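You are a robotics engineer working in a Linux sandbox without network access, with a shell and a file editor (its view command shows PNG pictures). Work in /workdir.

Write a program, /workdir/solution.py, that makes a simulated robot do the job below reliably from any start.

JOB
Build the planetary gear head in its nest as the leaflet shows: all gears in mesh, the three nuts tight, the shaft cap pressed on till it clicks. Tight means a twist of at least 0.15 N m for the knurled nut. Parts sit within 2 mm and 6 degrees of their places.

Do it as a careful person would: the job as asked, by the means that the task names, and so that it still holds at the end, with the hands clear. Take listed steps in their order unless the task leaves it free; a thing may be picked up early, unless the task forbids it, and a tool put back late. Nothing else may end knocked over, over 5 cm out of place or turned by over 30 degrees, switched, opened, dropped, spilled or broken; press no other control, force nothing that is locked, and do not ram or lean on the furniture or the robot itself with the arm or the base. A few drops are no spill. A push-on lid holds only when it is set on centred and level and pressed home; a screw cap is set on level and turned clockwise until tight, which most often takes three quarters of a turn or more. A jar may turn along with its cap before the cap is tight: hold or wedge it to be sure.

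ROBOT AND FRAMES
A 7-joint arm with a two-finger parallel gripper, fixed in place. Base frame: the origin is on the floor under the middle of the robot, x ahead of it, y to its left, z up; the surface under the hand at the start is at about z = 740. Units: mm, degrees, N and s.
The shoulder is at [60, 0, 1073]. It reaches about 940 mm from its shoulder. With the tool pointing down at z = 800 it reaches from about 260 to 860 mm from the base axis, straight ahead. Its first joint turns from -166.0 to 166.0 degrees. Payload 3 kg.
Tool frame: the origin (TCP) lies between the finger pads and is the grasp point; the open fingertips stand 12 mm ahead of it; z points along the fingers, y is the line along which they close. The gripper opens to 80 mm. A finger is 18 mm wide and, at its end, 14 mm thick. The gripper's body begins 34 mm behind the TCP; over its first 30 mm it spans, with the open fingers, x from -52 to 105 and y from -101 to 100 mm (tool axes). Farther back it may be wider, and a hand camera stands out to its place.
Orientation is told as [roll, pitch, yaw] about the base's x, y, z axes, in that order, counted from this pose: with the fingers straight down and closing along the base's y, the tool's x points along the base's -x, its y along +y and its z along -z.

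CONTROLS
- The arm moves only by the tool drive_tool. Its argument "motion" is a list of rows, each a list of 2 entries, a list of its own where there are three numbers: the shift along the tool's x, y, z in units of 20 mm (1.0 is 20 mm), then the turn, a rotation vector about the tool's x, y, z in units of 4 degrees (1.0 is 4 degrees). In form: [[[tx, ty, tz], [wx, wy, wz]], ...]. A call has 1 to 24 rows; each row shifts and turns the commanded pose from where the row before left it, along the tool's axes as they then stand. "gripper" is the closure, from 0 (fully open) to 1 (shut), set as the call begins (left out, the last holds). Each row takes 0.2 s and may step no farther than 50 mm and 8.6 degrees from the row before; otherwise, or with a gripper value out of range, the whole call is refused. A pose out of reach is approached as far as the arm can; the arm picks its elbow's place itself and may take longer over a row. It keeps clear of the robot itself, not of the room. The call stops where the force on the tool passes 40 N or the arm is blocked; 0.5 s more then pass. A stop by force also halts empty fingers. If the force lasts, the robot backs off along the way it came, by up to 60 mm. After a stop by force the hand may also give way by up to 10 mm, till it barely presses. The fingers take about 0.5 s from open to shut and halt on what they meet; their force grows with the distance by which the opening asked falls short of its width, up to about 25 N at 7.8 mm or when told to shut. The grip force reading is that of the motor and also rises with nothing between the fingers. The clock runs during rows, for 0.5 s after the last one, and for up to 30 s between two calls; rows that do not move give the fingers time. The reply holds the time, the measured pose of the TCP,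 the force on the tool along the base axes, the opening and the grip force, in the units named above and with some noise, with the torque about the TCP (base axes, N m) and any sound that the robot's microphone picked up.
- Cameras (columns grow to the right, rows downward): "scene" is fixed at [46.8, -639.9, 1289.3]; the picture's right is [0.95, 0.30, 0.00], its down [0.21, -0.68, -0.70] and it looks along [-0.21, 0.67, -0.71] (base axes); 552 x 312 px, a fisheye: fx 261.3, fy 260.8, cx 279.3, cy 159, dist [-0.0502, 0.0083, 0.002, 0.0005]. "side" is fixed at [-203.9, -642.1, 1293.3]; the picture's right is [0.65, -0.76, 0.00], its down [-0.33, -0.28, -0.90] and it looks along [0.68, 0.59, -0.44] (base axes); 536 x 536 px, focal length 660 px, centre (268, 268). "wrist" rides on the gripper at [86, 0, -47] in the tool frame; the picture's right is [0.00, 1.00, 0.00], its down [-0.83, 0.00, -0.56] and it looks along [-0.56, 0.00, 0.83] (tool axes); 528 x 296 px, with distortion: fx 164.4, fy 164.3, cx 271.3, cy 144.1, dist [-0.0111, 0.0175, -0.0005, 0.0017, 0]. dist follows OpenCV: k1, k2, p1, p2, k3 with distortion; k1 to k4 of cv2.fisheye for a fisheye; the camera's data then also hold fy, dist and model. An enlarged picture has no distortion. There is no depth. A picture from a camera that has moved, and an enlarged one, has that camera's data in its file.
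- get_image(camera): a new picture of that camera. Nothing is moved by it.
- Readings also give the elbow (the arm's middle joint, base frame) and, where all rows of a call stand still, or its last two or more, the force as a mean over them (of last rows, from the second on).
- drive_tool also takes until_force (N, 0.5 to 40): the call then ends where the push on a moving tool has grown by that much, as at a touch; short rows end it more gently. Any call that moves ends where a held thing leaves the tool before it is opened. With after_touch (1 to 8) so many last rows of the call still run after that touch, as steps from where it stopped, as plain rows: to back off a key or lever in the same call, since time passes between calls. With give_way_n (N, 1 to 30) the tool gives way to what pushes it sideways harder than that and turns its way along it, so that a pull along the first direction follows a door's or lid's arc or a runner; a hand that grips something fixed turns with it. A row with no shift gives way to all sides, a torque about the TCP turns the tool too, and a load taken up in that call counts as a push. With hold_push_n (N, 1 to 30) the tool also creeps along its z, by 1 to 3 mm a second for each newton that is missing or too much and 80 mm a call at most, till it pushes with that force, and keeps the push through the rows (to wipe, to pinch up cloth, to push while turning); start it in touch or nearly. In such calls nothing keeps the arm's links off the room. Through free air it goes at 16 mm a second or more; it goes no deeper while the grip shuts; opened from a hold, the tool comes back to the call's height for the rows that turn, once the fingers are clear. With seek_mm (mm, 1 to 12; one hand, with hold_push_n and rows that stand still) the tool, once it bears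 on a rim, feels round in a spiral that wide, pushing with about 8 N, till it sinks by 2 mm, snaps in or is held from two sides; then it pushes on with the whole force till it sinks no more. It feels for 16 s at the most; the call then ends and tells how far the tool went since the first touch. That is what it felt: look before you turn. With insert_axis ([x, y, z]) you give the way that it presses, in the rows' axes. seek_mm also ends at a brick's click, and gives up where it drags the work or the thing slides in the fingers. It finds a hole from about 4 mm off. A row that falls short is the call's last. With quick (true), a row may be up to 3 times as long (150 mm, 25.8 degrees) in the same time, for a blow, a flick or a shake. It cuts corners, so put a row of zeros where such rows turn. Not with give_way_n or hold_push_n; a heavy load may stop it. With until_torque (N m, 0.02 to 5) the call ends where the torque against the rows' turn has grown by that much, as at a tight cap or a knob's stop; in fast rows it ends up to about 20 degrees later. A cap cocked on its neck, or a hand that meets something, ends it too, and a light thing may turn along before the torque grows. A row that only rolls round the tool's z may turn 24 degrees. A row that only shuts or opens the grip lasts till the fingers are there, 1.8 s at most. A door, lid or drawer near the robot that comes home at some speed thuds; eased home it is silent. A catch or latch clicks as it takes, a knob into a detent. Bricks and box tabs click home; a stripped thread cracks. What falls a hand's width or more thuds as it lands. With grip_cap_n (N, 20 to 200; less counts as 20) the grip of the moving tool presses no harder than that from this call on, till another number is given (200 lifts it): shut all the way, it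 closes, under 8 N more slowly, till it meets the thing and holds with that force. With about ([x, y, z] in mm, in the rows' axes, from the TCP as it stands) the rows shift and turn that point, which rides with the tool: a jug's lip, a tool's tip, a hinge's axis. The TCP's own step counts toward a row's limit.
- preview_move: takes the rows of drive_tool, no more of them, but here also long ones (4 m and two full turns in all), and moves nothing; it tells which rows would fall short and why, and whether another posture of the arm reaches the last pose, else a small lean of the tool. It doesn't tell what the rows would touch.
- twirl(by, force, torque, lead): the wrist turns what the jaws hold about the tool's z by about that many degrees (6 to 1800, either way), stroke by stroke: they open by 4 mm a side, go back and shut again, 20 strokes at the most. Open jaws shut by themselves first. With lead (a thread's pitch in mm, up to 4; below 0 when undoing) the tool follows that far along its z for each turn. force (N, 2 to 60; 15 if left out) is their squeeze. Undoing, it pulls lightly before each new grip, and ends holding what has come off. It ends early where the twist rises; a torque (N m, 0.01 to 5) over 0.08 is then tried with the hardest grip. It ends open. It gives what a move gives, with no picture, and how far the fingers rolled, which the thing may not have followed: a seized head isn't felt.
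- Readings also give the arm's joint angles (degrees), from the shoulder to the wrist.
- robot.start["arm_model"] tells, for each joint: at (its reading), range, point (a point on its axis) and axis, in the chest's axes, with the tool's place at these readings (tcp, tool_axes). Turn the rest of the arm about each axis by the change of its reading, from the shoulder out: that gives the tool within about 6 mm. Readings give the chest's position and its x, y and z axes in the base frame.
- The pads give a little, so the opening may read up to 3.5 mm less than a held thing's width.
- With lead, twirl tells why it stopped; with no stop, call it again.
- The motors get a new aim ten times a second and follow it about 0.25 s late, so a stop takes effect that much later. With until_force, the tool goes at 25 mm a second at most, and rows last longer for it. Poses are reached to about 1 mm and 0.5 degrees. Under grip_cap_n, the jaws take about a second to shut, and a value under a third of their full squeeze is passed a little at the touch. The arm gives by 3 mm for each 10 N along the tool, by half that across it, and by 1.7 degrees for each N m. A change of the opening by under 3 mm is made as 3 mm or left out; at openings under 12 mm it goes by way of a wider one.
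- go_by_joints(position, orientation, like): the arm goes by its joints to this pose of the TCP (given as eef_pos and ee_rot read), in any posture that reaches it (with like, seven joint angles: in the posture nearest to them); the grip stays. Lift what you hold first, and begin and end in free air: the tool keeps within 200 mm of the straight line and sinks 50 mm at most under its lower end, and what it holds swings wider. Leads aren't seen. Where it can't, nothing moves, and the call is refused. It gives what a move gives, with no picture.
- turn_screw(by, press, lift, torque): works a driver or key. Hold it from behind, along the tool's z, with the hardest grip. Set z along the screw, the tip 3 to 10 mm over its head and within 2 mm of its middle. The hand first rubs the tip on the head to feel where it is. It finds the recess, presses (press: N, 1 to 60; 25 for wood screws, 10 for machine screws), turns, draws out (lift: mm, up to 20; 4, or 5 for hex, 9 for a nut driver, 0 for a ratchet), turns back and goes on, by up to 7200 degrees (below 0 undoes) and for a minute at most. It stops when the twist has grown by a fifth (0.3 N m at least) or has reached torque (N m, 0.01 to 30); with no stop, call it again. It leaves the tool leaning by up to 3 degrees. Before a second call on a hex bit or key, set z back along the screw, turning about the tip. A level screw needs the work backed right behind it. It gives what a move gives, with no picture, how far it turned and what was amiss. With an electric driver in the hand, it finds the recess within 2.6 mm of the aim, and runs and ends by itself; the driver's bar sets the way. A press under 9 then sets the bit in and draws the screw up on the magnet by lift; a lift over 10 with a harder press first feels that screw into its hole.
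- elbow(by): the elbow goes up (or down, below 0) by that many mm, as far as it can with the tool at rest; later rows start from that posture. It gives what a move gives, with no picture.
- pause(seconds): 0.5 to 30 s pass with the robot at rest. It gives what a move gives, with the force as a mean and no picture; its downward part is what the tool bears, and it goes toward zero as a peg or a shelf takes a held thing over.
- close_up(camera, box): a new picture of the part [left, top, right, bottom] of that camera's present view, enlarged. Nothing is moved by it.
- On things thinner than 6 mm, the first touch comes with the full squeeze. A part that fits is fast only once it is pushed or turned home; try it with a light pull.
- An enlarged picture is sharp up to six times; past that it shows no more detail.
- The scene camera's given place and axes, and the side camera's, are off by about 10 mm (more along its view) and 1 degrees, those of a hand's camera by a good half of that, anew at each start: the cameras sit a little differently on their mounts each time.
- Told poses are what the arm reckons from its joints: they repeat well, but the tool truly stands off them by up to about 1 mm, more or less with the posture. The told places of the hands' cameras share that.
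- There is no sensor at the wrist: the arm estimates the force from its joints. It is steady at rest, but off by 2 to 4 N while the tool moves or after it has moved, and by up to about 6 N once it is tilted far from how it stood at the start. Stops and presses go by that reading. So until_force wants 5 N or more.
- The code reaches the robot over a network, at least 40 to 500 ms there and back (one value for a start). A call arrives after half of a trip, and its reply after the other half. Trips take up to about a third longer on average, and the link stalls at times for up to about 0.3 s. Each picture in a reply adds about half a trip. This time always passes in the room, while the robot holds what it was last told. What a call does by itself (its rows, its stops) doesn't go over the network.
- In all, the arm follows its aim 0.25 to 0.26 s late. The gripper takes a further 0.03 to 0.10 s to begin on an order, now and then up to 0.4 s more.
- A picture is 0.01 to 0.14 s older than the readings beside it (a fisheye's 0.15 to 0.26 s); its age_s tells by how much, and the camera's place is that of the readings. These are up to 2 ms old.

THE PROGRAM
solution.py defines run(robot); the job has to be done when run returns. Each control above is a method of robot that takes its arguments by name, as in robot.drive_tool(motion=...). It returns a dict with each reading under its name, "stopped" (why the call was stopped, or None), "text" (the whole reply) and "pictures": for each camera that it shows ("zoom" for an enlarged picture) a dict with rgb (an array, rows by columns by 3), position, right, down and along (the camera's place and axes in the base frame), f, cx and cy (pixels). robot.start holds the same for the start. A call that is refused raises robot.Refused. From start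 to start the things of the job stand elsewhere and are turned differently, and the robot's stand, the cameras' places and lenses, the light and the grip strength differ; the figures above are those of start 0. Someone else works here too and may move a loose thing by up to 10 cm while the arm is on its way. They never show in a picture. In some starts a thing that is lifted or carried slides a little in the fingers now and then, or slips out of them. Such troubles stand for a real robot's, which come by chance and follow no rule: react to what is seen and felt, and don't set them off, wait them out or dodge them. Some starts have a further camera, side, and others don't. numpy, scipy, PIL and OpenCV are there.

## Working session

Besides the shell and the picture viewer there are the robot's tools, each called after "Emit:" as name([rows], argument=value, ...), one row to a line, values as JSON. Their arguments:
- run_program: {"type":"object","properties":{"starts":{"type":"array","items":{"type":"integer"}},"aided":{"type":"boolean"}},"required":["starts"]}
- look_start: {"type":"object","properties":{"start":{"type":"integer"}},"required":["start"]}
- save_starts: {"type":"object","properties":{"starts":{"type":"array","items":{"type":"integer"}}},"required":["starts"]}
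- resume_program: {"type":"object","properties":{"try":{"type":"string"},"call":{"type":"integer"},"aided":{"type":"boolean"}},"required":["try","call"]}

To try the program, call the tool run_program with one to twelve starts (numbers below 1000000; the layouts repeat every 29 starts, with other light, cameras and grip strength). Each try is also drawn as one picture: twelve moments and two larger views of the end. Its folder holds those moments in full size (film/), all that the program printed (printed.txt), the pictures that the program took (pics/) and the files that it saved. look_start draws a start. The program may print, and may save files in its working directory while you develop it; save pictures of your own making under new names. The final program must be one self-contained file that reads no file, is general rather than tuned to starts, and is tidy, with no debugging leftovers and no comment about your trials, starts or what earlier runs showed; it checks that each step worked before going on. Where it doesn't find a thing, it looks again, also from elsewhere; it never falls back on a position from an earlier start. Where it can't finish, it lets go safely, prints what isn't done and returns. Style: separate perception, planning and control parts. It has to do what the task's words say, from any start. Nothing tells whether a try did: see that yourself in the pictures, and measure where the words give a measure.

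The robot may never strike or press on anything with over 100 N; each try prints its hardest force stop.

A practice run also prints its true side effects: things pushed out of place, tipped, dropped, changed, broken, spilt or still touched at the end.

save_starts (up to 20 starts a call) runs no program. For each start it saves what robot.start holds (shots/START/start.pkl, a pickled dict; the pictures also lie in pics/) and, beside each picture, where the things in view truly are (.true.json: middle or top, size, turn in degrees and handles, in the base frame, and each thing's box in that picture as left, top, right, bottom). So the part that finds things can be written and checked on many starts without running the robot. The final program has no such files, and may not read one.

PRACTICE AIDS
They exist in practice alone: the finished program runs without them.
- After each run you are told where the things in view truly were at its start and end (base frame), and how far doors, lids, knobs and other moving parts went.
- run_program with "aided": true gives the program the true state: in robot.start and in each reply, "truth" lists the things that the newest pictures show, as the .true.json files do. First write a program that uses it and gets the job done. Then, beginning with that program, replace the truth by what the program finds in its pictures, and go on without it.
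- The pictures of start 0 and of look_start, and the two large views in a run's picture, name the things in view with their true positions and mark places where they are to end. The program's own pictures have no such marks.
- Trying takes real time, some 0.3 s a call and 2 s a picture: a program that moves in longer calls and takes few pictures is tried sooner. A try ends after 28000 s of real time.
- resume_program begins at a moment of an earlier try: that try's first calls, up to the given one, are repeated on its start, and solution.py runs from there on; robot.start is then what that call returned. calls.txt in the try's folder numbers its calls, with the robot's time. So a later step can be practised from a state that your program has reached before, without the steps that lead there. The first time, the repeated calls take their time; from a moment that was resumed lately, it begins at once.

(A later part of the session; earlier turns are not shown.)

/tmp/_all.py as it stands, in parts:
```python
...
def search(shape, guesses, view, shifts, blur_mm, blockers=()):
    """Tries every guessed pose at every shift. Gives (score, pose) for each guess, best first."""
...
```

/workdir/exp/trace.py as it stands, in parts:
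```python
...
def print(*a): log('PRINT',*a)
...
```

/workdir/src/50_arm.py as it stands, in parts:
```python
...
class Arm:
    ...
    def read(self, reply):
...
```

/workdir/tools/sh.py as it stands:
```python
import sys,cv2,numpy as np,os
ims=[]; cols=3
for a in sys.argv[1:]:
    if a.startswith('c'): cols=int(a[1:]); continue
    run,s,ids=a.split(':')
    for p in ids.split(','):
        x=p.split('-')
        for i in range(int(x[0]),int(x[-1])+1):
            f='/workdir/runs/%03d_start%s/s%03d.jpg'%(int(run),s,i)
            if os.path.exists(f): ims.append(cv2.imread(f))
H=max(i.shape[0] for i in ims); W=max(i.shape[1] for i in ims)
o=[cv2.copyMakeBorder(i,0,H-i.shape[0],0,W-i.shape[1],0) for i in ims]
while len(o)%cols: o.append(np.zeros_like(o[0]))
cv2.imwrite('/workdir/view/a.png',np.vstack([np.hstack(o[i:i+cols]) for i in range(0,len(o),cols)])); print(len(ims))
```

```bash
cd /workdir; sed -n 110,235p src/45_grasp.py; cat src/40_plan.py
```

```text
        for gap in (hold.gap, NARROW_GAP):
            cost = posture_cost(tool, bench, obstacles, hold.width + gap)
            if cost is not None:
                sight = np.linspace(thing.middle, transform(raised(tool, 15), CAMERA_ON_TOOL), 16)[3:]
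                cost += abs(lean) / 6 + (hold.gap - gap) + np.clip(8 - obstacles.gap(sight), 0, 8)
                ranked.append((cost, Grip(place, lean, gap)))
                break
    return sorted(ranked, key=lambda option: option[0])


def release_height(tool, opening, obstacles, margin=1.2):
    """How far above that pose the hand has to stop so as not to touch anything."""
    return max(0.0, -obstacles.headroom(swept_points(tool, hand_points(opening)), margin))


def best_seat(load, seats, obstacles):
    """Of the poses in which the part may sit, the one that the hand gets to best, as (cost, pose); or None."""
    hold, options = HOLDS[load.shape], []
    for seat in seats:
        tool = load.tool_for(seat)
        if reachable(tool) and wrist_turn(tool) < ROLL_SPAN - 20:
            heights = [release_height(tool, hold.width + hold.slack, obstacles, margin) for margin in (1.2, 3.0)]
            options.append((heights[0] + 0.3 * heights[1] + wrist_turn(tool) / 60, seat))
    return min(options, key=lambda option: option[0], default=None)


def plan_straight_grip(thing, seats, bench):
    """The grip from straight above that suits both the thing's place and its seat; or None."""
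    if tilt_of(thing.frame) > 10:
        return None
    obstacles, options, known = bench.obstacles(without=thing), [], {}
    for cost, grip in rank_grips(thing, [0], bench)[:30]:
        kind = grip.place if thing.shape.period else grip.place[1]
        if kind not in known:
            known[kind] = best_seat(load_of(thing, grip.tool_for(thing)), seats, obstacles)
        if known[kind]:
            options.append((cost + known[kind][0], grip))
    return min(options, key=lambda option: option[0], default=(0, None))[1]


def set_down_pose(load, tilt, heading, spot):
    """The tool pose at that heading that stands the load on the spot, tilted along the heading."""
    axis = TOOL_DOWN @ load.grasp[:3, 2]
    turned = np.degrees(np.arctan2(axis[0], axis[2]))
    tool = tool_pose(spot, heading, turned - np.copysign(tilt, turned))
    wanted = rotation(np.copysign(tilt, turned) * direction(heading + 90)) @ UP
    tool = pose(spot, rotation(np.degrees(np.cross(load.at(tool).frame[:3, 2], wanted))) @ tool[:3, :3])
    thing = load.at(tool)
    return shifted(tool, spot - [*thing.middle[:2], thing.floor])


def best_release(load):
    """The tilt at which the load is best let go on a table, so that it falls as nearly upright as can be.
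    Gives (cost, tilt), or None."""
    shape, options = load.shape, []
    for tilt in range(0, 130, 4):
        rests = {shape.falls_to(tilt + error) for error in (-6, 6)}
        tool = set_down_pose(load, tilt, 0.0, np.zeros(3))
        fingers = transform(tool, finger_points(HOLDS[shape].width))
        if len(rests) == 1 and body_height(tool) > BODY_CLEARANCE and fingers[:, 2].min() > -3:
            options.append((min(rests) + abs(tilt - min(rests)) / 2 + lean_of(tool) / 12, tilt))
    return min(options, default=None)


def plan_moving_grip(thing, bench):
    """A grip with which the thing can be set down elsewhere, more upright if it lies. Gives (cost, grip), or None."""
    options, releases, tilt = [], {}, tilt_of(thing.frame)
    for cost, grip in rank_grips(thing, LEANS, bench):
        kind = (grip.place if lies_tilted(thing.frame) else None, grip.lean)
        if kind not in releases:
            releases[kind] = best_release(load_of(thing, grip.tool_for(thing)))
        if releases[kind]:
            no_better = thing.shape.falls_to(releases[kind][1]) > max(1, tilt - 15)
            options.append((cost + releases[kind][0] + 100 * no_better, grip))
    return min(options, key=lambda option: option[0], default=None)


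def free_spots(shape, near, bench):
    """Places on the mat, in easy reach and with room round them, the best first."""
    spots = plan_grid(bench.nest, np.arange(-150, 200, 20.0), np.arange(-500, 501, 20.0)).reshape(-1, 3)
    spots = spots[np.abs(np.linalg.norm((spots - SHOULDER)[:, :2], axis=1) - 510) < 130]
    room = [np.linalg.norm((spots - thing.middle)[:, :2], axis=1) - thing.shape.radius - thing.shape.height / 3
            for thing in bench.fixed + bench.loose]
    room += [[block.gap(spot[None]) - 50 for spot in spots] for block in bench.blocks]
    merit = np.minimum(np.min(room, axis=0) - shape.radius, 60) - np.linalg.norm(spots - near, axis=1) / 20
    return spots[np.argsort(-merit)]


def plan_set_down(load, start, bench):
    """The tool pose that stands the load on a free place of the mat."""
    hold, obstacles = HOLDS[load.shape], bench.obstacles()
    _, tilt = best_release(load) or (0, 0)
    for spot in free_spots(load.shape, start[:3, 3], bench)[:200:4]:
        options = []
        for heading in azimuth_of(spot) + np.arange(-105, 196, 15):
            tool = set_down_pose(load, tilt, heading, spot)
            cost = posture_cost(tool, bench, obstacles, hold.width + hold.gap)
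            if cost is not None:
                options.append((cost + abs(split_pose(tool)[0] - split_pose(start)[0]) / 90, tool))
        if options and min(cost for cost, _ in options) < 8:
            return min(options, key=lambda option: option[0])[1]
    raise Trouble("there is no free place to set the part down")


def plan_press(point, opening, heading, obstacles):
    """The pose in which the fingertips lie on that point with the hand clear of all else."""
    options = []
    for turn, offset in product(range(0, 360, 10), (0.0, -2.0, 2.0)):
        tool = tool_pose(point + FINGERTIP * UP + offset * direction(heading + turn), heading + turn)
        if reachable(tool) and wrist_turn(tool) < ROLL_SPAN - 20:
            heights = [release_height(raised(tool, 1.5), opening, obstacles, margin) for margin in (1.2, 3.0)]
            options.append((3 * heights[0] + 0.3 * heights[1] + abs(wrap(turn)) / 120 + abs(offset) / 4, tool))
    return min(options, key=lambda option: option[0])[1]


def overhangs_nest(thing, bench):
    """Whether a loose thing reaches into the room that the gear head needs."""
    points = np.concatenate(thing.circles()).reshape(-1, 3) - bench.base[:3, 3]
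    return bool(np.any((np.hypot(points[:, 0], points[:, 1]) < NEST_RADIUS + 6) & (points[:, 2] > -1)))


# ======================================================================================
# Planning: the steps of the leaflet
# ======================================================================================

@dataclass(eq=False)


# ======================================================================================
# Planning: reach, clearance and ways
# ======================================================================================

SHOULDER = np.array([60.0, 0.0, 1073.0])
WRIST_BEHIND, WRIST_ASIDE = 207.0, 88.0
WRIST_NEAREST, WRIST_EASY, WRIST_FARTHEST = 228.0, 706.0, 716.0
UPPER_ARM, FOREARM, FOREARM_KINK = 326.6, 392.8, 12.1
ROLL_MIDDLE, ROLL_SPAN, WIDEST_TWIST = -45.0, 150.0, 80.0
TRAVEL_MARGIN, TRAVEL_HEADROOM = 16.0, 12.0
TRAVEL_STEP, RISE_STEP, SINK_STEP = 30.0, 16.0, 10.0


def azimuth_of(point):
    return bearing_of(point - SHOULDER)


def arm_posture(tool):
    """The arm at this pose with its elbow up: the wrist's place, and the angles of its fifth and last joint."""
    axis = tool[:3, 2]
    behind = tool[:3, 3] - WRIST_BEHIND * axis
    outward = direction(azimuth_of(behind))
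    for _ in range(4):
        reach = behind - WRIST_ASIDE * outward - SHOULDER
        stretch, ahead, left = np.linalg.norm(reach), *direction(bearing_of(reach) + np.array([0, 90]))
        spread = np.clip((stretch ** 2 + FOREARM ** 2 - UPPER_ARM ** 2) / (2 * stretch * FOREARM), -1, 1)
        pitch = np.arcsin(reach[2] / stretch) - np.arccos(spread) - np.radians(FOREARM_KINK)
        hinge = np.cross(np.cos(pitch) * ahead + np.sin(pitch) * UP, axis)
        hinge = np.copysign(1, hinge @ left) * hinge + 0.03 * left
        outward = unit(np.cross(axis, hinge))
    twist = np.degrees(np.arccos(np.clip(unit(hinge) @ left, -1, 1)))
    roll = np.degrees(np.arctan2(outward @ tool[:3, 1], -outward @ tool[:3, 0]))
    return behind - WRIST_ASIDE * outward, twist, ROLL_MIDDLE + wrap(roll - ROLL_MIDDLE)


def stretch_of(tool):
    """How far the arm must stretch from the shoulder to the wrist for this pose."""
    return float(np.linalg.norm(arm_posture(tool)[0] - SHOULDER))


def wrist_turn(tool):
    """How far the last joint stands from the middle of its range."""
    return abs(arm_posture(tool)[2] - ROLL_MIDDLE)


def split_pose(tool):
    """A tool pose as its heading, counted from the arm's azimuth, and the tilt laid over that."""
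    across = np.cross(-UP, tool[:3, 2])
    tilt = unit(across) * np.degrees(np.arctan2(np.linalg.norm(across), -tool[2, 2]))
    heading = heading_of(pose(axes=rotation(-tilt) @ tool[:3, :3])) - azimuth_of(tool[:3, 3])
    roll = arm_posture(tool)[2]
    return wrap(heading + roll) - roll, tilt


def lean_of(tool):
    return 180 - tilt_of(tool)


def reachable(tool, farthest=WRIST_FARTHEST):
    wrist, twist, roll = arm_posture(tool)
    return (WRIST_NEAREST <= np.linalg.norm(wrist - SHOULDER) <= farthest
            and twist < WIDEST_TWIST and abs(roll - ROLL_MIDDLE) <= ROLL_SPAN)


def leaned_into_reach(tool):
    """The pose, leaned towards or away from the robot by as little as its reach needs."""
    across = direction(azimuth_of(tool[:3, 3]) + 90) * (1 if stretch_of(tool) < WRIST_NEAREST else -1)
    for lean in range(46):
        leaned = pose(tool[:3, 3], rotation(lean * across) @ tool[:3, :3])
        if WRIST_NEAREST <= stretch_of(leaned) <= WRIST_FARTHEST:
            return leaned
    return tool


def box_points(box, step):
    """Points on the edges and the front face of a box."""
    ticks = [np.linspace(low, high, int(np.ceil((high - low) / step)) + 1) for low, high in box]
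    grid = np.stack(np.meshgrid(*ticks), -1).reshape(-1, 3)
    sides = (grid == np.array(box)[:, 0]) | (grid == np.array(box)[:, 1])
    return grid[(sides.sum(1) >= 2) | (grid[:, 2] == box[2][1])]


@cache
def finger_points(opening):
    return np.concatenate([box_points(box, 4) for box in hand_boxes(opening)[:6]])


BODY_POINTS = np.concatenate(
    [box_points(box, 6) for box in hand_boxes(0)[6:7] + hand_boxes(0)[9:]]
    + [box_points(box, 14) for box in hand_boxes(0)[7:9] + [((-55, 55), (-55, 55), (-290, -130))]])


@cache
def hand_points(opening):
    """Points on the hand and the wrist, in the tool frame."""
    return np.concatenate([finger_points(opening), BODY_POINTS])


def swept_points(tool, points):
    """The hand's points at that pose, with points along the underside of the forearm."""
    wrist = arm_posture(tool)[0]
    along = wrist + np.arange(0, 241, 40)[:, None] * unit(SHOULDER - wrist)
    sides = 65 * np.array([-UP, direction(azimuth_of(wrist) + 90), direction(azimuth_of(wrist) - 90)])
    return np.concatenate([transform(tool, points), (along[:, None] + sides).reshape(-1, 3)])


def line(start, end, step, turn=8.0):
    """Poses at even steps on the straight way to `end`."""
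    swing = rotation_vector(start[:3, :3].T @ end[:3, :3])
    shift = end[:3, 3] - start[:3, 3]
    count = int(np.ceil(max(1, np.linalg.norm(shift) / step, np.linalg.norm(swing) / turn)))
    return [pose(start[:3, 3] + shift * share, start[:3, :3] @ rotation(swing * share))
            for share in np.arange(1, count + 1) / count]


def arc(start, end, height, dip):
    """Poses on a level way round the robot, drawn in towards it by `dip` in the middle."""
    ends = []
    for tool in (start, end):
        heading, tilt = split_pose(tool)
        ends.append(np.array([azimuth_of(tool[:3, 3]), level_distance(tool[:3, 3], SHOULDER), heading, *tilt]))
    change = ends[1] - ends[0]
    length = np.hypot(np.radians(change[0]) * max(ends[0][1], ends[1][1]), abs(change[1]) + 2 * dip)
    turn = np.hypot(change[0] + change[2], np.linalg.norm(change[3:]))
    poses = []
    for share in np.linspace(0, 1, 1 + int(np.ceil(max(1, length / TRAVEL_STEP, turn / 7.5)))):
        azimuth, radius, heading, *tilt = ends[0] + share * change
        place = SHOULDER + max(radius - dip * np.sin(np.pi * share), min(radius, 340)) * direction(azimuth)
        level = tool_pose([*place[:2], height], azimuth + heading)
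        poses.append(leaned_into_reach(pose(level[:3, 3], rotation(tilt) @ level[:3, :3])))
    return poses


def plan_way(start, end, points, bench):
    """Two lists of poses: one takes the hand's points up and across all obstacles, the other down to `end`."""
    obstacles = bench.obstacles()
    ways = []
    for dip in (0, 90, 180):
        height = max(start[2, 3], end[2, 3])
        for _ in range(6):
            across = arc(start, end, height, dip)
            clouds = [swept_points(tool, points) for tool in across]
            lacking = TRAVEL_HEADROOM - min(min(obstacles.headroom(cloud, TRAVEL_MARGIN),
                                                cloud[:, 2].min() - bench.loose_top) for cloud in clouds)
            if lacking <= 0:
                ways.append((height + dip / 3, across))
                break
            height += lacking + 0.5
        if ways and ways[0][0] < max(start[2, 3], end[2, 3], bench.table + 200) + 1:
            break
    if not ways:
        raise Trouble("there is no free way for the arm")
    across = min(ways, key=lambda way: way[0])[1]
    rise = [leaned_into_reach(tool) for tool in line(start, across[0], RISE_STEP)]
    sink = [leaned_into_reach(tool) for tool in line(across[-1], end, SINK_STEP)[:-1]] + [end]
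    return in_rows(start, rise + rise[-1:] + across[1:]), in_rows(across[-1], sink)


def in_rows(start, poses):
    """The poses, with more put between those that are too far apart for one row."""
    rows = [start]
    for tool in poses:
        rows += line(rows[-1], tool, TRAVEL_STEP * 1.3, 8.4)
    return rows[1:]


def camera_over(point, heading, lean):
    """The tool pose that has the camera at that point."""
    tool = tool_pose([0, 0, 0], heading, lean)
    return shifted(tool, point - transform(tool, CAMERA_ON_TOOL))


def in_free_air(tool, opening, bench, obstacles):
    cloud = swept_points(tool, hand_points(opening))
    return cloud[:, 2].min() > bench.loose_top + 4 and obstacles.gap(cloud) > 12


def bench_cells(bench):
    """Points all over the part of the table that can be reached."""
    cells = plan_grid(bench.nest, np.arange(-200, 440, 40.0), np.arange(-600, 601, 40.0)).reshape(-1, 3)
    distances = np.linalg.norm((cells - SHOULDER)[:, :2], axis=1)
    free = [all(block.gap(cell[None]) > 0 for block in bench.blocks) for cell in cells]
    return cells[(distances > 200) & (distances < 920) & free]


def covered(cells, tool, bench):
    """Which cells the camera has in good view from that pose."""
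    eye = transform(tool, CAMERA_ON_TOOL)
    rays = unit(cells - eye)
    across, down, along = (rays @ tool[:3, :3] @ CAMERA_AXES).T
    good = (rays[:, 2] < -0.76) & (np.abs(across) < 1.25 * along) & (down > -0.68 * along) & (down < 0.24 * along)
    for block in bench.blocks:
        good &= ~block.hides(cells, eye, 0.0)
    return good


def next_look(cells, height, start, opening, bench):
    """The pose, with the camera so high over the table, that shows the most of these cells."""
    options = []
    for cell in cells[::max(1, len(cells) // 40)]:
        azimuth = azimuth_of(cell)
        distance = level_distance(cell, SHOULDER)
        place = cell + direction(azimuth) * (np.clip(distance, 330, 760) - distance)
        for heading in azimuth + np.arange(-90, 181, 45):
            tool = camera_over(place + height * UP, heading, -20.0)
            if reachable(tool, WRIST_EASY):
                effort = (abs(split_pose(tool)[0] - split_pose(start)[0]) / 2000
                          + level_distance(tool[:3, 3], start[:3, 3]) / 3000)
                options.append((covered(cells, tool, bench).sum() * (1 - effort), tool))
    obstacles = bench.obstacles()
    for gain, tool in sorted(options, key=lambda option: -option[0]):
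        if gain > 0 and in_free_air(tool, opening, bench, obstacles):
            return tool
    return None


def in_view(points, tool, bench):
    """Whether the camera has all the points in its picture from that pose, with no block in the way."""
    eye = transform(tool, CAMERA_ON_TOOL)
    across, down, along = ((points - eye) @ tool[:3, :3] @ CAMERA_AXES).T
    inside = (np.abs(across) < 1.4 * along) & (down > -0.82 * along) & (down < 0.3 * along)
    return inside.all() and not any(block.hides(points, eye, 0.0).any() for block in bench.blocks)


def look_pose(points, heading, height, bench):
    """A pose that shows the points from as nearly above as can be, at about that heading and height."""
    middle, obstacles = points.mean(0) * [1, 1, 0], bench.obstacles()
    options = product((0, 30, -30, 60, -60, 90, -90, 135, -135, 180), (5, 25, 50, 90, 140), (0, -20, 20), (0, 50, 110))
    for turn, back, lean, higher in sorted(options, key=lambda option: np.abs(option) @ [1 / 50, 1 / 40, 1 / 15, 1 / 50]):
        eye = middle - back * direction(heading + turn) + (bench.table + height + higher) * UP
        tool = camera_over(eye, heading + turn, lean)
        if reachable(tool, WRIST_EASY) and in_view(points, tool, bench) and in_free_air(tool, 80, bench, obstacles):
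            return tool
    raise Trouble("there is no pose from which the camera could see that place")
```

```bash
cd /workdir; awk '/STEP output carrier/,0' runs/037_start62/out.txt | cut -c1-230 | head -95
```

```text
==== STEP output carrier/0 call 162 real 428
  plan (grip(240.0, 2.0) lean 0 gap 10, True) heading 50
   #163 drive n1 gripp=0.188 t321 [388.6 419.0 881.2] [0.0 -0.1 105.0] F[3 1 3] w64.5 g0 J3=12 J7=-50 
> look_closely output carrier [545.01 147.68 740.30] yaw 170.1 tilt 0.0 50.11
    .164 drive n13  t325 [584.1 195.0 881.0] [0.2 0.0 50.0] F[4 0 0] w64.5 g0 J3=-4 J7=-31 
    .165 drive n2  t326 [584.2 195.0 878.3] [0.1 0.0 50.2] F[3 -1 2] w64.5 g0 J3=-4 J7=-31 
  identify look_closely [548.19 152.51] -> output carrier [543.85 164.00 744.77] yaw -136.7 tilt 63.8
  shot 21 id look_closely
  plan (grip(180.0, 0.0) lean 0 gap 10, False) heading -213
> pick output carrier [543.85 164.00 744.77] yaw -136.7 tilt 63.8 view grip(180.0, 0.0) lean 0 gap 10
    .167 drive n15  t334 [582.1 140.1 878.2] [0.0 0.1 148.0] F[4 0 1] w64.5 g0 J3=8 J7=-130 
    .168 drive n8  t336 [581.8 140.5 812.1] [0.0 0.1 147.8] F[3 0 3] w64.5 g0 J3=7 J7=-128 
  measure [544.00 164.46 744.97] yaw -137.4 tilt 64.0 moved [0.15 0.46 0.2 ] score 0.40
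  shot 22 measure
    .170 drive n2  t337 [581.8 140.4 810.2] [0.0 0.1 147.3] F[3 -1 4] w64.5 g0 J3=7 J7=-128 
   #171 drive n10 until=8 t340 [581.3 140.4 770.0] [0.0 0.1 147.3] F[3 2 3] w64.5 g0 J3=5 J7=-128 
     tips -16.3 
   #172 drive n1 gripp=1 t341 [581.7 140.8 770.0] [0.0 0.1 147.3] F[3 2 3] w55.1 g24 J3=5 J7=-127 
  shut [-44.98   0.11  24.95] change [-0.43  0.19 -0.  ] [-0.   0.   0.4] score 0.34 
  shot 23 shut
    .174 drive n4  t343 [581.8 140.4 784.2] [0.0 0.1 147.3] F[3 1 0] w55.1 g24 J3=5 J7=-128 
> set_down
   #175 drive n17  t344 [581.7 140.8 846.3] [-0.1 0.3 147.4] F[4 -1 0] w0.0 g19 J3=7 J7=-129 stopped in row 5: the held thing left the tool; the commanded pose is now the measured one
! set_down the output carrier slipped out of the fingers
PRINT Trying again, as the output carrier slipped out of the fingers.
> recover output carrier/0 the output carrier slipped out of the fingers
    .176 drive n3  t346 [581.8 141.1 856.5] [0.0 0.2 147.4] F[4 0 0] w0.0 g19 J3=7 J7=-129 
    .177 drive n2  t347 [581.7 141.1 856.3] [0.0 0.2 147.4] F[4 0 0] w0.0 g18 J3=7 J7=-129 
> survey fn [581.7 140.8 846.3] (320.00)
   #178 drive n1 gripp=0 t348 [581.7 141.1 856.4] [0.0 0.2 147.4] F[4 0 0] w79.7 g0 J3=7 J7=-129 
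    .179 drive n13  t351 [567.6 148.0 986.8] [0.2 20.2 146.3] F[1 -1 -1] w79.7 g0 J3=10 J7=-106 
    .180 drive n2  t352 [567.6 147.9 986.4] [0.3 20.0 146.3] F[1 -2 -1] w79.7 g0 J3=10 J7=-106 
  patches 1
  shot 24 scan
  identify scan [639.29 127.5 ] -> output carrier [638.18 126.06 804.20] yaw -124.0 tilt 180.0
  shot 25 id scan
  plan (grip(24.0, 2.0) lean -52 gap 10, False) heading -100
   #183 drive n1 gripp=0.188 t359 [567.6 147.9 986.4] [0.3 20.0 146.3] F[1 -2 -1] w64.5 g0 J3=10 J7=-106 
> look_closely output carrier [638.18 126.06 804.20] yaw -124.0 tilt 180.0 -100.00
    .184 drive n24  t364 [637.6 90.0 986.8] [-1.3 -4.3 -18.3] F[3 2 2] w64.5 g0 J3=2 J7=31 
    .185 drive n7  t366 [658.9 69.0 986.3] [-0.2 -0.2 -70.2] F[0 0 2] w64.5 g0 J3=-4 J7=76 
    .186 drive n12  t369 [659.2 68.4 876.4] [-0.1 -0.1 -70.0] F[4 0 3] w64.5 g0 J3=-3 J7=75 
  identify look_closely [640.76 121.11] -> output carrier [638.38 126.06 804.20] yaw -130.0 tilt 180.0
  shot 26 id look_closely
  plan (grip(264.0, 2.0) lean -52 gap 10, False) heading -226
> pick output carrier [638.38 126.06 804.20] yaw -130.0 tilt 180.0 view grip(264.0, 2.0) lean -52 gap 10
    .188 drive n24  t379 [641.7 114.3 876.2] [-32.0 24.6 77.5] F[2 -1 2] w64.5 g0 J3=-5 J7=-9 
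    .189 drive n7  t381 [635.9 128.4 876.7] [0.0 51.8 134.0] F[1 1 -1] w64.5 g0 J3=-4 J7=-44 
    .190 drive n7  t383 [635.6 129.0 826.0] [-0.3 51.7 133.6] F[1 2 2] w64.5 g0 J3=-5 J7=-38 
  measure [638.32 126.13 803.91] yaw -130.0 tilt 180.0 moved [-0.06  0.07 -0.29] score 0.46
  shot 27 measure
    .192 drive n2  t384 [635.6 129.2 823.8] [-0.3 51.7 133.6] F[2 2 2] w64.5 g0 J3=-5 J7=-38 
   #193 drive n17 until=8 t388 [634.9 129.3 757.2] [-0.3 51.7 133.6] F[3 0 0] w64.5 g0 J3=-5 J7=-31 
     tips -29.1 
   #194 drive n1 gripp=1 t390 [634.7 129.5 757.2] [-0.4 52.2 133.5] F[2 1 0] w54.8 g24 J3=-5 J7=-30 
  shut [ 39.6    0.5  -25.17] change [-0.34  0.71 -0.45] [ 0. -0. -0.] score 0.67 
  shot 28 shut
    .196 drive n4  t391 [635.5 129.4 770.9] [-0.3 52.2 133.6] F[0 0 -3] w54.8 g23 J3=-5 J7=-32 
> set_down
    .197 drive n24  t397 [557.8 152.4 857.9] [0.0 -27.6 16.4] F[1 1 -2] w54.8 g24 J3=-2 J7=96 
    .198 drive n8  t399 [558.7 151.7 791.8] [-0.1 -27.8 16.5] F[2 0 1] w54.8 g24 J3=22 J7=110 
  held output carrier [ 38.99  -0.64 -25.54] change [-0.61 -1.14 -0.37] [-0.02  0.44 -0.31] score 0.91 
  shot 29 held
    .200 drive n4  t401 [557.9 152.8 781.2] [0.2 -28.0 16.3] F[1 2 0] w54.8 g24 J3=30 J7=107 
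   #201 drive n10 until=6 t404 [558.3 152.3 772.8] [0.3 -28.4 16.1] F[1 0 0] w54.8 g25 J3=38 J7=101 stopped in row 10: the force on the tool changed by as much as was asked; the commanded pose now lies on the row's line, as far al
     tips -13.5 load [-97.30 -265.31 2.42] yaw 63.0 tilt 99.8
   #202 drive n1 gripp=0.188 t404 [558.3 152.4 772.8] [0.2 -28.4 16.2] F[1 1 0] w64.8 g0 J3=38 J7=101 
    .203 drive n5  t406 [558.1 152.6 792.9] [0.2 -28.4 16.1] F[2 1 0] w64.8 g0 J3=38 J7=99 
  plan (grip(180.0, 0.0) lean 0 gap 10, False) heading -163
> look_closely output carrier [516.31 139.40 745.90] yaw -163.2 tilt 65.0 -163.20
    .204 drive n24  t412 [523.1 142.0 866.2] [-6.3 4.9 145.9] F[3 0 4] w64.8 g0 J3=70 J7=-88 
    .205 drive n7  t414 [509.1 138.6 866.6] [0.2 0.0 -163.3] F[3 -1 -1] w64.8 g0 J3=77 J7=-139 
   #206 elbow n0 by=200 t416 [509.3 138.6 866.2] [0.0 -0.1 -163.5] F[2 1 0] w64.8 g0 J3=38 J7=-169 out of reach, approached as far as the arm can: row 1
    .207 drive n2  t417 [509.5 136.7 866.1] [0.0 -0.1 -163.5] F[2 0 2] w64.8 g0 J3=38 J7=-170 
  identify look_closely [539.19 146.18] -> output carrier [491.50 137.03 744.60] yaw -87.0 tilt 63.9
  shot 30 id look_closely
  plan (grip(0.0, 0.0) lean -26 gap 10, False) heading 24
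> pick output carrier [491.50 137.03 744.60] yaw -87.0 tilt 63.9 view grip(0.0, 0.0) lean -26 gap 10
    .209 drive n24  t427 [531.0 153.3 866.7] [6.3 22.8 39.3] F[3 1 2] w64.8 g0 J3=15 J7=-14 
    .210 drive n2  t428 [533.7 154.8 866.1] [-0.1 25.8 23.5] F[3 2 4] w64.8 g0 J3=12 J7=0 
    .211 drive n7  t430 [533.6 155.1 814.7] [0.0 25.8 23.7] F[4 1 2] w64.8 g0 J3=12 J7=1 
  measure [491.58 137.13 745.19] yaw -86.9 tilt 64.1 moved [0.08 0.1  0.59] score 0.60
  shot 31 measure
    .213 drive n2  t431 [533.7 155.1 813.4] [0.0 25.8 23.7] F[4 0 2] w64.8 g0 J3=12 J7=1 
   #214 drive n11 until=8 t434 [533.9 155.7 770.5] [0.0 25.8 23.7] F[2 2 5] w64.8 g0 J3=11 J7=2 
     tips -15.8 
   #215 drive n1 gripp=1 t435 [533.9 155.6 770.5] [0.0 25.8 23.7] F[2 1 5] w54.8 g24 J3=11 J7=2 
  shut [30.61 -0.42 42.91] change [ 0.06 -0.45  0.03] [-0.27  0.    0.55] score 0.59 
  shot 32 shut
    .217 drive n4  t437 [533.8 155.0 783.9] [0.0 25.7 23.7] F[3 0 -1] w54.8 g24 J3=11 J7=2 
> set_down
    .218 drive n16  t441 [540.2 147.3 876.6] [-0.5 -38.5 17.4] F[2 1 -1] w54.8 g24 J3=-38 J7=24 
   #219 elbow n0 by=200 t442 [540.5 147.3 876.2] [-0.6 -38.4 17.4] F[3 0 -2] w54.8 g24 J3=-20 J7=11 out of reach, approached as far as the arm can: row 1
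   #220 drive n8  t443 [541.9 147.9 853.3] [-1.0 -37.8 17.7] F[2 0 1] w54.8 g24 J3=-4 J7=1 out of reach, approached as far as the arm can: row 3 (row 3: joint 6 at its end (1 is at the shoulder); short by 6.0 mm and 0.0 degrees)
    .221 drive n4  t445 [541.0 148.0 875.6] [-0.7 -38.2 17.0] F[2 0 0] w54.8 g24 J3=-4 J7=1 
```

```bash
cd /workdir; awk '/STEP knurled nut\/0/,0' runs/037_start21/out.txt | grep -v "shot\|^    \.\|gripp=0.65\|gripp=1 t\|seated knurled" | cut -c1-200 | head -150
```

```text
==== STEP knurled nut/0 call 525 real 1672
  plan (grip(90.0, 0.0) lean 22 gap 10, False) heading 90
   #526 drive n1 gripp=0.625 t914 [585.5 0.5 903.3] [0.1 -0.1 0.0] F[1 -1 -1] w30.2 g0 J3=5 J7=1 
> look_closely knurled nut [530.12 -79.90 740.40] yaw -0.0 tilt 0.0 90.00
  identify look_closely [530.38 -79.45] -> knurled nut [529.99 -80.05 740.40] yaw 0.0 tilt 0.0
  plan (grip(90.0, 0.0) lean 22 gap 10, False) heading 90
> pick knurled nut [529.99 -80.05 740.40] yaw 0.0 tilt 0.0 view grip(90.0, 0.0) lean 22 gap 10
  measure [529.91 -80.06 740.72] yaw 0.0 tilt 0.0 moved [-0.08 -0.01  0.32] score 0.80
   #534 drive n5 until=8 t929 [530.1 -83.0 760.0] [-0.1 -22.1 89.8] F[2 0 2] w30.2 g0 J3=11 J7=-137 
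     tips -26.4 
  shut [ 5.36  0.17 18.63] change [ 0.83  0.15 -0.34] [ 0. -0. -0.] score 0.85 
> set_down
   #538 drive n24  t935 [531.3 -107.3 838.1] [4.5 -11.8 53.5] F[2 0 1] w0.0 g17 J3=3 J7=-92 stopped in row 12: the held thing left the tool; the commanded pose is now the measured one
! set_down the knurled nut slipped out of the fingers
PRINT Trying again, as the knurled nut slipped out of the fingers.
> recover knurled nut/0 the knurled nut slipped out of the fingers
> survey fn [ 531.3 -107.3  838.1] (320.00)
   #541 drive n1 gripp=0 t938 [531.2 -107.2 848.0] [4.4 -11.8 53.7] F[2 -1 -1] w79.9 g0 J3=2 J7=-91 
  patches 1
  identify scan [377.64 -65.89] -> knurled nut [384.32 -68.85 740.40] yaw 0.0 tilt 0.0
  plan (grip(0.0, 0.0) lean 0 gap 10, True) heading 0
   #546 drive n1 gripp=0.625 t946 [536.7 -56.7 987.1] [-0.3 20.1 75.4] F[2 0 -1] w29.5 g0 J3=11 J7=-62 
> look_closely knurled nut [676.52 -97.45 740.40] yaw 0.0 tilt 0.0 0.00
  identify look_closely [678.36 -97.9 ] -> knurled nut [676.13 -97.77 740.40] yaw 0.0 tilt 0.0
  plan (grip(0.0, 0.0) lean 0 gap 10, True) heading 0
> pick knurled nut [676.13 -97.77 740.40] yaw 0.0 tilt 0.0 view grip(0.0, 0.0) lean 0 gap 10
  measure [676.21 -97.69 740.60] yaw 0.0 tilt 0.0 moved [0.07 0.09 0.2 ] score 0.78
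   #554 drive n4 until=8 t960 [676.9 -97.5 760.7] [-0.1 -0.1 -0.1] F[1 0 0] w29.5 g0 J3=3 J7=-6 
     tips -25.7 
  shut [ 0.6   0.01 20.1 ] change [-0.02  0.01  0.  ] [ 0.  0. -0.] score 0.95 
> insert knurled nut/0
  held knurled nut [ 0.49  0.25 20.  ] change [-0.12  0.24 -0.1 ] [ 0.01  0.04 -0.  ] score 0.87 
   #566 drive n4 until=7 t977 [605.5 0.8 866.3] [0.1 -0.2 39.9] F[2 0 0] w18.7 g24 J3=12 J7=-35 stopped in row 4: the force on the tool changed by as much as was asked; the commanded pose now lies on 
     tips 79.9 load [44.78 0.29 71.89] yaw 39.9 tilt 0.1
> finish knurled nut/0
   #592 twirl n0 by=900 lead=0.2 torqu=0.3 force=25 t1062 [604.6 0.0 863.6] [0.0 0.2 5.0] F[3 -1 -1] w30.2 g0 J3=0 J7=-5 fingers rolled: 339.0 | strokes: 4 | stopped: it turns too hard, or the strokes
  TWIST 0.24
   #598 drive n1 gripp=0 t1069 [630.1 2.2 900.4] [0.0 0.1 5.0] F[3 0 -1] w79.7 g0 J3=0 J7=-5 
==== STEP knurled nut/1 call 599 real 2364
  plan (grip(30.0, 0.0) lean 0 gap 10, True) heading 30
   #600 drive n1 gripp=0.625 t1070 [630.1 2.2 900.4] [0.0 0.1 5.0] F[3 0 -1] w30.1 g0 J3=0 J7=-5 
> look_closely knurled nut [384.32 -68.85 740.40] yaw 0.0 tilt 0.0 30.00
  identify look_closely [385.05 -68.83] -> knurled nut [381.30 -67.86 740.40] yaw 0.0 tilt 0.0
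  plan (grip(30.0, 0.0) lean 0 gap 10, True) heading 30
> pick knurled nut [381.30 -67.86 740.40] yaw 0.0 tilt 0.0 view grip(30.0, 0.0) lean 0 gap 10
  measure [381.33 -67.86 739.66] yaw 0.0 tilt 0.0 moved [ 0.03  0.   -0.74] score 0.31
   #610 drive n4 until=8 t1086 [381.3 -68.2 759.9] [0.0 0.0 30.1] F[3 -1 0] w30.1 g0 J3=0 J7=-45 
     tips -26.5 
  shut [ 0.2   0.06 20.34] change [0.43 0.06 0.  ] [-0.  0.  0.] score 0.26 
> insert knurled nut/1
! insert the knurled nut slipped out of the fingers
PRINT Trying again, as the knurled nut slipped out of the fingers.
> recover knurled nut/1 the knurled nut slipped out of the fingers
   #617 drive n1 gripp=0 t1096 [542.0 63.3 900.2] [-0.1 0.3 80.5] F[2 -2 -1] w79.9 g0 J3=2 J7=-72 
   #619 drive n18  t1100 [557.0 22.2 900.1] [-0.3 -0.3 -40.0] F[2 0 0] w79.9 g0 J3=-8 J7=42 heard: thud, thud, thud, thud
> survey fn [537.7  39.6 880.6] (320.00)
  patches 0
  patches 0
  patches 0
  patches 0
  patches 0
  patches 0
  patches 0
  patches 0
  patches 0
  patches 0
  plan (grip(30.0, 0.0) lean 0 gap 10, True) heading 30
   #661 drive n1 gripp=0.625 t1184 [722.7 -271.3 985.6] [-0.1 19.8 109.1] F[2 0 -2] w30.2 g0 J3=-1 J7=-115 
> look_closely knurled nut [615.61 -210.08 740.40] yaw 0.0 tilt 0.0 30.00
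  identify look_closely [ 616.4  -210.12] -> knurled nut [615.42 -210.06 740.40] yaw 0.0 tilt 0.0
  plan (grip(30.0, 0.0) lean 0 gap 10, True) heading 30
> pick knurled nut [615.42 -210.06 740.40] yaw 0.0 tilt 0.0 view grip(30.0, 0.0) lean 0 gap 10
  measure [615.46 -210.08 740.40] yaw 0.0 tilt 0.0 moved [ 0.04 -0.02 -0.  ] score 0.88
   #670 drive n4 until=8 t1199 [615.4 -209.9 760.9] [0.0 -0.1 30.1] F[1 -1 0] w30.2 g0 J3=-3 J7=-54 
     tips -25.5 
  shut [-0.05  0.46 20.5 ] change [-0.04  0.46  0.  ] [ 0. -0. -0.] score 0.92 
> insert knurled nut/1
   #674 drive n19  t1205 [588.9 -66.1 900.1] [0.0 0.1 56.5] F[2 -1 0] w0.0 g18 J3=4 J7=-63 heard: thud | stopped in row 15: the held thing left the tool; the commanded pose is now the measured one
! insert the knurled nut slipped out of the fingers
PRINT Trying again, as the knurled nut slipped out of the fingers.
> recover knurled nut/1 the knurled nut slipped out of the fingers
> survey fn [588.9 -66.1 900.1] (320.00)
   #677 drive n1 gripp=0 t1209 [589.1 -65.9 910.5] [0.1 0.0 56.4] F[2 0 -2] w79.9 g0 J3=4 J7=-63 
  patches 1
  identify scan [609.76 -47.22] -> knurled nut [608.72 -53.23 746.40] yaw -0.0 tilt 0.0
  patches 0
  patches 0
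  patches 0
  patches 0
  patches 0
  patches 0
  patches 0
   #707 elbow n0 by=200 t1274 [694.2 329.4 988.3] [0.1 19.9 158.8] F[2 -1 -2] w79.9 g0 J3=22 J7=-108 out of reach, approached as far as the arm can: row 1
  patches 0
  plan (grip(135.0, 0.0) lean 18 gap 10, False) heading -225
   #710 drive n1 gripp=0.625 t1280 [695.0 329.8 986.5] [0.1 19.9 158.8] F[1 -2 -2] w30.2 g0 J3=22 J7=-108 
> look_closely knurled nut [608.72 -53.23 746.40] yaw -0.0 tilt 0.0 -225.00
  identify look_closely [608.44 -52.34] -> knurled nut [611.27 -41.97 751.87] yaw 77.2 tilt 60.5
PRINT Trying again, as the hand cannot get at the knurled nut.
> recover knurled nut/1 the hand cannot get at the knurled nut
> survey fn [551.5   4.7 893. ] (320.00)
   #716 drive n1 gripp=0 t1291 [551.7 4.3 903.0] [-0.1 -0.2 135.0] F[3 -1 -2] w79.9 g0 J3=17 J7=-132 
  patches 0
  patches 0
   #725 elbow n0 by=200 t1311 [564.8 414.2 986.8] [-0.2 19.9 123.5] F[1 -2 -2] w79.9 g0 J3=18 J7=-64 out of reach, approached as far as the arm can: row 1
  patches 0
  patches 0
   #735 elbow n0 by=200 t1336 [348.5 479.4 1035.0] [-0.2 20.0 142.0] F[2 -1 -1] w79.9 g0 J3=32 J7=-64 out of reach, approached as far as the arm can: row 1
  patches 0
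  patches 0
  patches 0
  patches 0
  patches 0
  patches 0
PRINT Trying again, as the hand cannot get at the knurled nut.
> recover knurled nut/1 the hand cannot get at the knurled nut
> survey fn [522.9 546.3 986.9] (320.00)
   #761 elbow n0 by=200 t1378 [495.1 556.7 996.8] [-0.2 20.2 -177.0] F[3 -2 0] w79.9 g0 J3=25 J7=-106 out of reach, approached as far as the arm can: row 1
  patches 0
  patches 0
  patches 0
  patches 0
  patches 0
  patches 0
  patches 0
  patches 0
  patches 0
  patches 0
  patches 0
PRINT Trying again, as the hand cannot get at the knurled nut.
PRINT Stopped: the knurled nut did not go in. Not built in: knurled nut, knurled nut, bearing, shaft cap.
END real 2660 cpu 165
```

```bash
cd /workdir; python3 - <<'EOF'
import re,glob
for f in sorted(glob.glob('runs/0[23][0-9]_*/out.txt')):
    if int(f[5:8])<27: continue
    L=open(f).read().split('\n'); tg=None; out=[]
    for i,l in enumerate(L):
        m=re.match(r'  held (.*?) \[.*?\] change \[(.*?)\] \[(.*?)\] score (\S+)',l)
        if m:
            c=[float(x) for x in m[2].split()]; r=[float(x) for x in m[3].split()]
            if max(map(abs,c))>1.3 or max(map(abs,r))>1.5: out.append('   slid %s %s %s %s'%(m[1],c,r,m[4]))
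        if 'gripp=1 ' in l and 'n1 ' in l: tg=int(re.search(r' t(\d+)',l)[1]); pg=re.search(r' t\d+ \[(.*?)\]',l)[1]; g=re.search(r' g(\d+)',l)[1]
        if l.startswith('> pick'): name=l[7:].split(' [')[0]
        if 'left the tool' in l: out.append('   DROP %s dt=%d g=%s from %s at %s'%(name,int(re.search(r' t(\d+)',l)[1])-tg,g,pg,re.search(r' t\d+ \[(.*?)\]',l)[1]))
    if out: print(f); print('\n'.join(out))
EOF
```

```text
runs/027_start0/out.txt
   slid output carrier [0.49, 0.04, -1.4] [0.08, 0.41, -0.11] 0.47
   slid output carrier [2.4, 0.62, 0.07] [-0.2, 2.68, 0.65] 0.53
   slid output carrier [2.63, 0.45, 1.5] [-0.23, 3.62, 0.92] 0.43
runs/028_start0/out.txt
   DROP tall ring gear dt=4 g=25 from 485.6 225.2 773.8 at 475.7 149.8 893.8
runs/028_start7/out.txt
   DROP output carrier dt=3 g=31 from 649.0 17.0 793.7 at 649.2 17.0 872.6
   slid output carrier [-1.31, -0.44, 0.3] [0.05, -0.23, -0.07] 0.74
   slid steel planet gear [-0.14, -0.01, 2.67] [0.0, -0.87, -0.0] 0.49
runs/029_start0/out.txt
   DROP bearing dt=14 g=26 from 345.6 144.8 756.9 at 459.6 97.3 811.9
runs/029_start21/out.txt
   slid steel planet gear [-0.9, -0.17, 3.81] [0.01, -5.49, -0.0] 0.74
   DROP steel planet gear dt=3 g=24 from 671.5 410.4 757.1 at 671.8 410.4 824.7
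runs/029_start4/out.txt
   slid output flange [6.99, -0.45, -5.68] [0.16, 7.66, -0.33] 0.64
runs/030_start17/out.txt
   slid knurled nut [-2.87, 0.01, 8.37] [-0.01, -11.91, 0.0] 0.36
runs/030_start21/out.txt
   DROP tall ring gear dt=3 g=24 from 668.5 240.2 772.6 at 669.2 239.3 856.6
   DROP knurled nut dt=5 g=24 from 530.2 -83.8 759.1 at 526.9 -163.6 799.0
   slid knurled nut [0.19, -0.4, 3.2] [-0.03, 0.07, -0.0] 0.89
   slid knurled nut [0.91, 0.01, 5.86] [0.02, 3.33, 0.0] 0.41
runs/030_start4/out.txt
   slid bearing [0.11, -0.06, -0.28] [-0.02, 2.12, -0.0] 0.83
runs/030_start7/out.txt
   slid steel planet gear [0.3, 0.07, 1.93] [0.01, 2.17, 0.0] 0.86
   slid steel planet gear [0.16, 0.14, 3.02] [0.0, 0.32, -0.0] 0.81
   DROP nylon planet gear dt=5 g=31 from 421.0 158.0 758.0 at 482.7 60.2 877.5
runs/031_start0/out.txt
   DROP knurled nut dt=4 g=25 from 408.9 -222.1 760.9 at 444.0 -174.1 879.5
   slid knurled nut [0.57, 0.04, -2.62] [0.01, 3.38, 0.0] 0.80
   slid knurled nut [0.52, -0.07, -1.24] [-0.0, 2.89, -0.0] 0.21
runs/031_start1/out.txt
   slid knurled nut [-1.92, -0.11, 4.06] [0.0, -8.25, -0.0] 0.44
   slid knurled nut [0.78, 0.09, -0.05] [0.02, 2.5, 0.0] 0.21
   slid knurled nut [0.62, 0.07, -0.36] [0.06, 3.42, 0.0] 0.91
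   slid knurled nut [-3.12, -0.24, -0.21] [-0.01, -14.51, 0.0] 0.89
runs/031_start21/out.txt
   DROP short ring gear dt=4 g=24 from 498.3 -351.1 758.5 at 498.4 -351.2 874.8
runs/031_start3/out.txt
   DROP knurled nut dt=5 g=30 from 448.4 95.4 761.2 at 454.1 192.6 880.7
   DROP knurled nut dt=5 g=30 from 500.7 324.0 756.2 at 516.6 320.9 840.9
runs/031_start5/out.txt
   slid short ring gear [0.11, -0.04, 5.09] [-0.32, 0.31, 0.85] 0.48
   slid knurled nut [0.78, -0.43, 0.45] [0.11, 2.85, 0.0] 0.92
   slid knurled nut [-2.97, -0.21, -1.03] [-0.07, -12.32, 0.01] 0.74
   slid knurled nut [-0.92, 0.09, 5.26] [-0.0, -0.24, 0.0] 0.18
   slid knurled nut [-1.74, 0.13, -2.85] [-0.01, -8.12, 0.0] 0.40
runs/031_start6/out.txt
   slid output flange [-0.41, -0.5, 8.72] [0.13, -0.85, 0.39] 0.78
   slid short ring gear [-0.37, -0.57, 2.64] [-0.0, 0.03, -1.54] 0.72
   slid knurled nut [-2.98, 0.05, 7.35] [-0.01, -13.13, 0.0] 0.29
runs/031_start9/out.txt
   slid knurled nut [1.14, 0.35, -1.29] [-0.18, 4.9, -0.01] 0.87
   DROP knurled nut dt=97 g=40 from 584.5 98.0 761.2 at 537.4 408.9 878.4
runs/032_start21/out.txt
   DROP bearing dt=4 g=24 from 542.3 221.1 755.5 at 541.3 221.2 892.4
runs/036_start64/out.txt
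   slid input pinion [-0.68, 0.32, 0.07] [-0.07, -1.6, 0.0] 0.69
runs/036_start72/out.txt
   slid bearing [0.09, -0.18, 3.68] [0.03, 0.38, -0.0] 0.56
   slid bearing [-0.01, 0.05, 3.78] [0.03, 0.22, -0.0] 0.81
runs/037_start0/out.txt
   DROP short ring gear dt=1 g=26 from 576.1 -67.9 757.6 at 577.0 -67.8 772.3
   DROP short ring gear dt=3 g=25 from 568.2 -63.3 758.6 at 568.1 -63.5 841.3
   slid knurled nut [0.26, -0.2, 1.67] [0.02, 1.11, 0.0] 0.91
   DROP bearing dt=3 g=25 from 610.0 491.3 755.8 at 609.4 491.0 818.2
   slid shaft cap [0.2, -0.11, 1.36] [-0.01, -0.14, 0.0] 0.79
runs/037_start21/out.txt
   slid output carrier [0.03, 0.58, 0.39] [-0.01, -0.19, 3.39] 0.87
   slid tall ring gear [0.23, 0.12, 3.24] [-0.19, 0.01, -1.78] 0.79
   slid steel planet gear [-0.42, 0.1, 3.46] [0.02, -2.67, -0.0] 0.83
   slid stage carrier [-0.4, 0.6, 2.42] [-0.14, 0.06, 2.68] 0.83
   slid input pinion [6.26, -0.11, 9.35] [-0.0, 12.47, -0.0] 0.44
   slid input pinion [1.76, 0.2, 1.19] [-0.17, 2.04, -0.0] 0.82
   DROP knurled nut dt=5 g=24 from 530.1 -83.0 760.0 at 531.3 -107.3 838.1
   DROP knurled nut dt=5 g=24 from 615.3 -209.9 760.9 at 588.9 -66.1 900.1
runs/037_start3/out.txt
   DROP steel planet gear dt=3 g=30 from 227.9 596.2 757.3 at 227.9 596.5 822.4
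   DROP steel planet gear dt=1 g=30 from 88.8 707.9 757.8 at 88.9 707.9 771.5
   slid knurled nut [0.15, -0.02, 1.96] [-0.02, 1.35, -0.0] 0.92
runs/037_start62/out.txt
   DROP output carrier dt=3 g=24 from 581.7 140.8 770.0 at 581.7 140.8 846.3
runs/037_start69/out.txt
   slid input pinion [-0.69, 0.35, -0.3] [-0.16, -1.59, 0.0] 0.73
runs/037_start7/out.txt
   DROP nylon planet gear dt=6 g=31 from 571.9 -352.6 757.8 at 554.4 -91.4 876.5
```

```bash
cd /workdir; grep -n "shot" runs/037_start21/out.txt | sed -n '84,135p' | tr '\n' ' '; grep -A3 "identify scan \[377\|identify look_closely \[385\|identify look_closely \[608\|identify scan \[609\|^  measure \[381\|shut \[ 0.2   0.06" runs/037_start21/out.txt | grep shot
```

```text
756:  shot 84 shut 762:  shot 85 held 778:  shot 86 seated 786:  shot 87 id look_closely 792:  shot 88 measure 798:  shot 89 shut 812:  shot 90 scan 814:  shot 91 id scan 821:  shot 92 id look_closely 827:  shot 93 measure 833:  shot 94 shut 839:  shot 95 held 852:  shot 96 seated 857:  shot 97 seated 862:  shot 98 seated 867:  shot 99 seated 872:  shot 100 seated 877:  shot 101 seated 883:  shot 102 seated 889:  shot 103 seated 897:  shot 104 id look_closely 903:  shot 105 measure 911:  shot 106 shut 922:  shot 107 seated 926:  shot 108 seated 933:  shot 109 scan 937:  shot 110 scan 942:  shot 111 scan 948:  shot 112 scan 954:  shot 113 scan 959:  shot 114 scan 963:  shot 115 scan 968:  shot 116 scan 972:  shot 117 scan 976:  shot 118 scan 984:  shot 119 id look_closely 990:  shot 120 measure 996:  shot 121 shut 1010:  shot 122 scan 1012:  shot 123 id scan 1016:  shot 124 scan 1021:  shot 125 scan 1025:  shot 126 scan 1029:  shot 127 scan 1034:  shot 128 scan 1038:  shot 129 scan 1042:  shot 130 scan 1048:  shot 131 scan 1055:  shot 132 id look_closely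 1065:  shot 133 scan 1069:  shot 134 scan 1075:  shot 135 scan   shot 91 id scan
  shot 104 id look_closely
  shot 105 measure
  shot 106 shut
  shot 123 id scan
  shot 132 id look_closely
```

```bash
cd /workdir; python3 tools/sh.py 37:21:91,104,105,106,107,108,123,132 c2; sed -n 905,930p runs/037_start21/out.txt | cut -c1-200
```

```text
8
    .608 drive n6  t1082 [381.9 -68.8 772.5] [0.0 0.0 30.2] F[2 0 0] w30.1 g0 J3=-0 J7=-46 
    .609 drive n6  t1084 [381.4 -67.8 773.2] [0.0 0.0 30.2] F[2 0 -1] w30.1 g0 J3=-0 J7=-45 
   #610 drive n4 until=8 t1086 [381.3 -68.2 759.9] [0.0 0.0 30.1] F[3 -1 0] w30.1 g0 J3=0 J7=-45 
     tips -26.5 
   #611 drive n1 gripp=1 t1086 [381.2 -68.1 760.0] [0.0 0.0 30.1] F[3 -1 0] w18.4 g24 J3=0 J7=-45 
  shut [ 0.2   0.06 20.34] change [0.43 0.06 0.  ] [-0.  0.  0.] score 0.26 
  shot 106 shut
    .613 drive n4  t1088 [381.8 -67.7 773.9] [0.0 0.0 30.1] F[2 -1 -3] w18.4 g24 J3=-0 J7=-45 
> insert knurled nut/1
    .614 drive n15  t1092 [537.7 39.6 880.6] [0.1 -0.2 80.2] F[2 -1 -2] w11.5 g24 J3=1 J7=-76 
! insert the knurled nut slipped out of the fingers
PRINT Trying again, as the knurled nut slipped out of the fingers.
> recover knurled nut/1 the knurled nut slipped out of the fingers
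    .615 drive n4  t1093 [542.1 63.4 900.3] [-0.1 0.4 80.5] F[2 -2 -2] w11.5 g24 J3=2 J7=-72 
    .616 drive n2  t1094 [542.0 63.3 900.2] [-0.1 0.3 80.5] F[2 -2 -2] w11.5 g24 J3=2 J7=-72 
   #617 drive n1 gripp=0 t1096 [542.0 63.3 900.2] [-0.1 0.3 80.5] F[2 -2 -1] w79.9 g0 J3=2 J7=-72 
  seated knurled nut [0.02 -0.02 0.26] yaw -0.0 tilt 0.1 score 0.17
  shot 107 seated
   #619 drive n18  t1100 [557.0 22.2 900.1] [-0.3 -0.3 -40.0] F[2 0 0] w79.9 g0 J3=-8 J7=42 heard: thud, thud, thud, thud
    .620 drive n2  t1101 [557.0 22.1 900.2] [-0.3 -0.3 -39.8] F[2 0 0] w79.9 g0 J3=-8 J7=42 
  seated knurled nut [-0.07 0.02 -1.75] yaw -0.0 tilt 0.0 score 0.18
  shot 108 seated
    .622 drive n3  t1103 [557.4 22.4 910.5] [-0.3 -0.3 -39.8] F[2 -1 -1] w79.9 g0 J3=-8 J7=42 
    .623 drive n2  t1104 [557.3 22.4 910.4] [-0.3 -0.3 -39.8] F[2 -1 -1] w79.9 g0 J3=-8 J7=42 
> survey fn [537.7  39.6 880.6] (320.00)
    .624 drive n9  t1106 [570.5 -0.8 987.5] [0.4 19.7 -39.6] F[2 0 0] w79.9 g0 J3=-10 J7=28 
```

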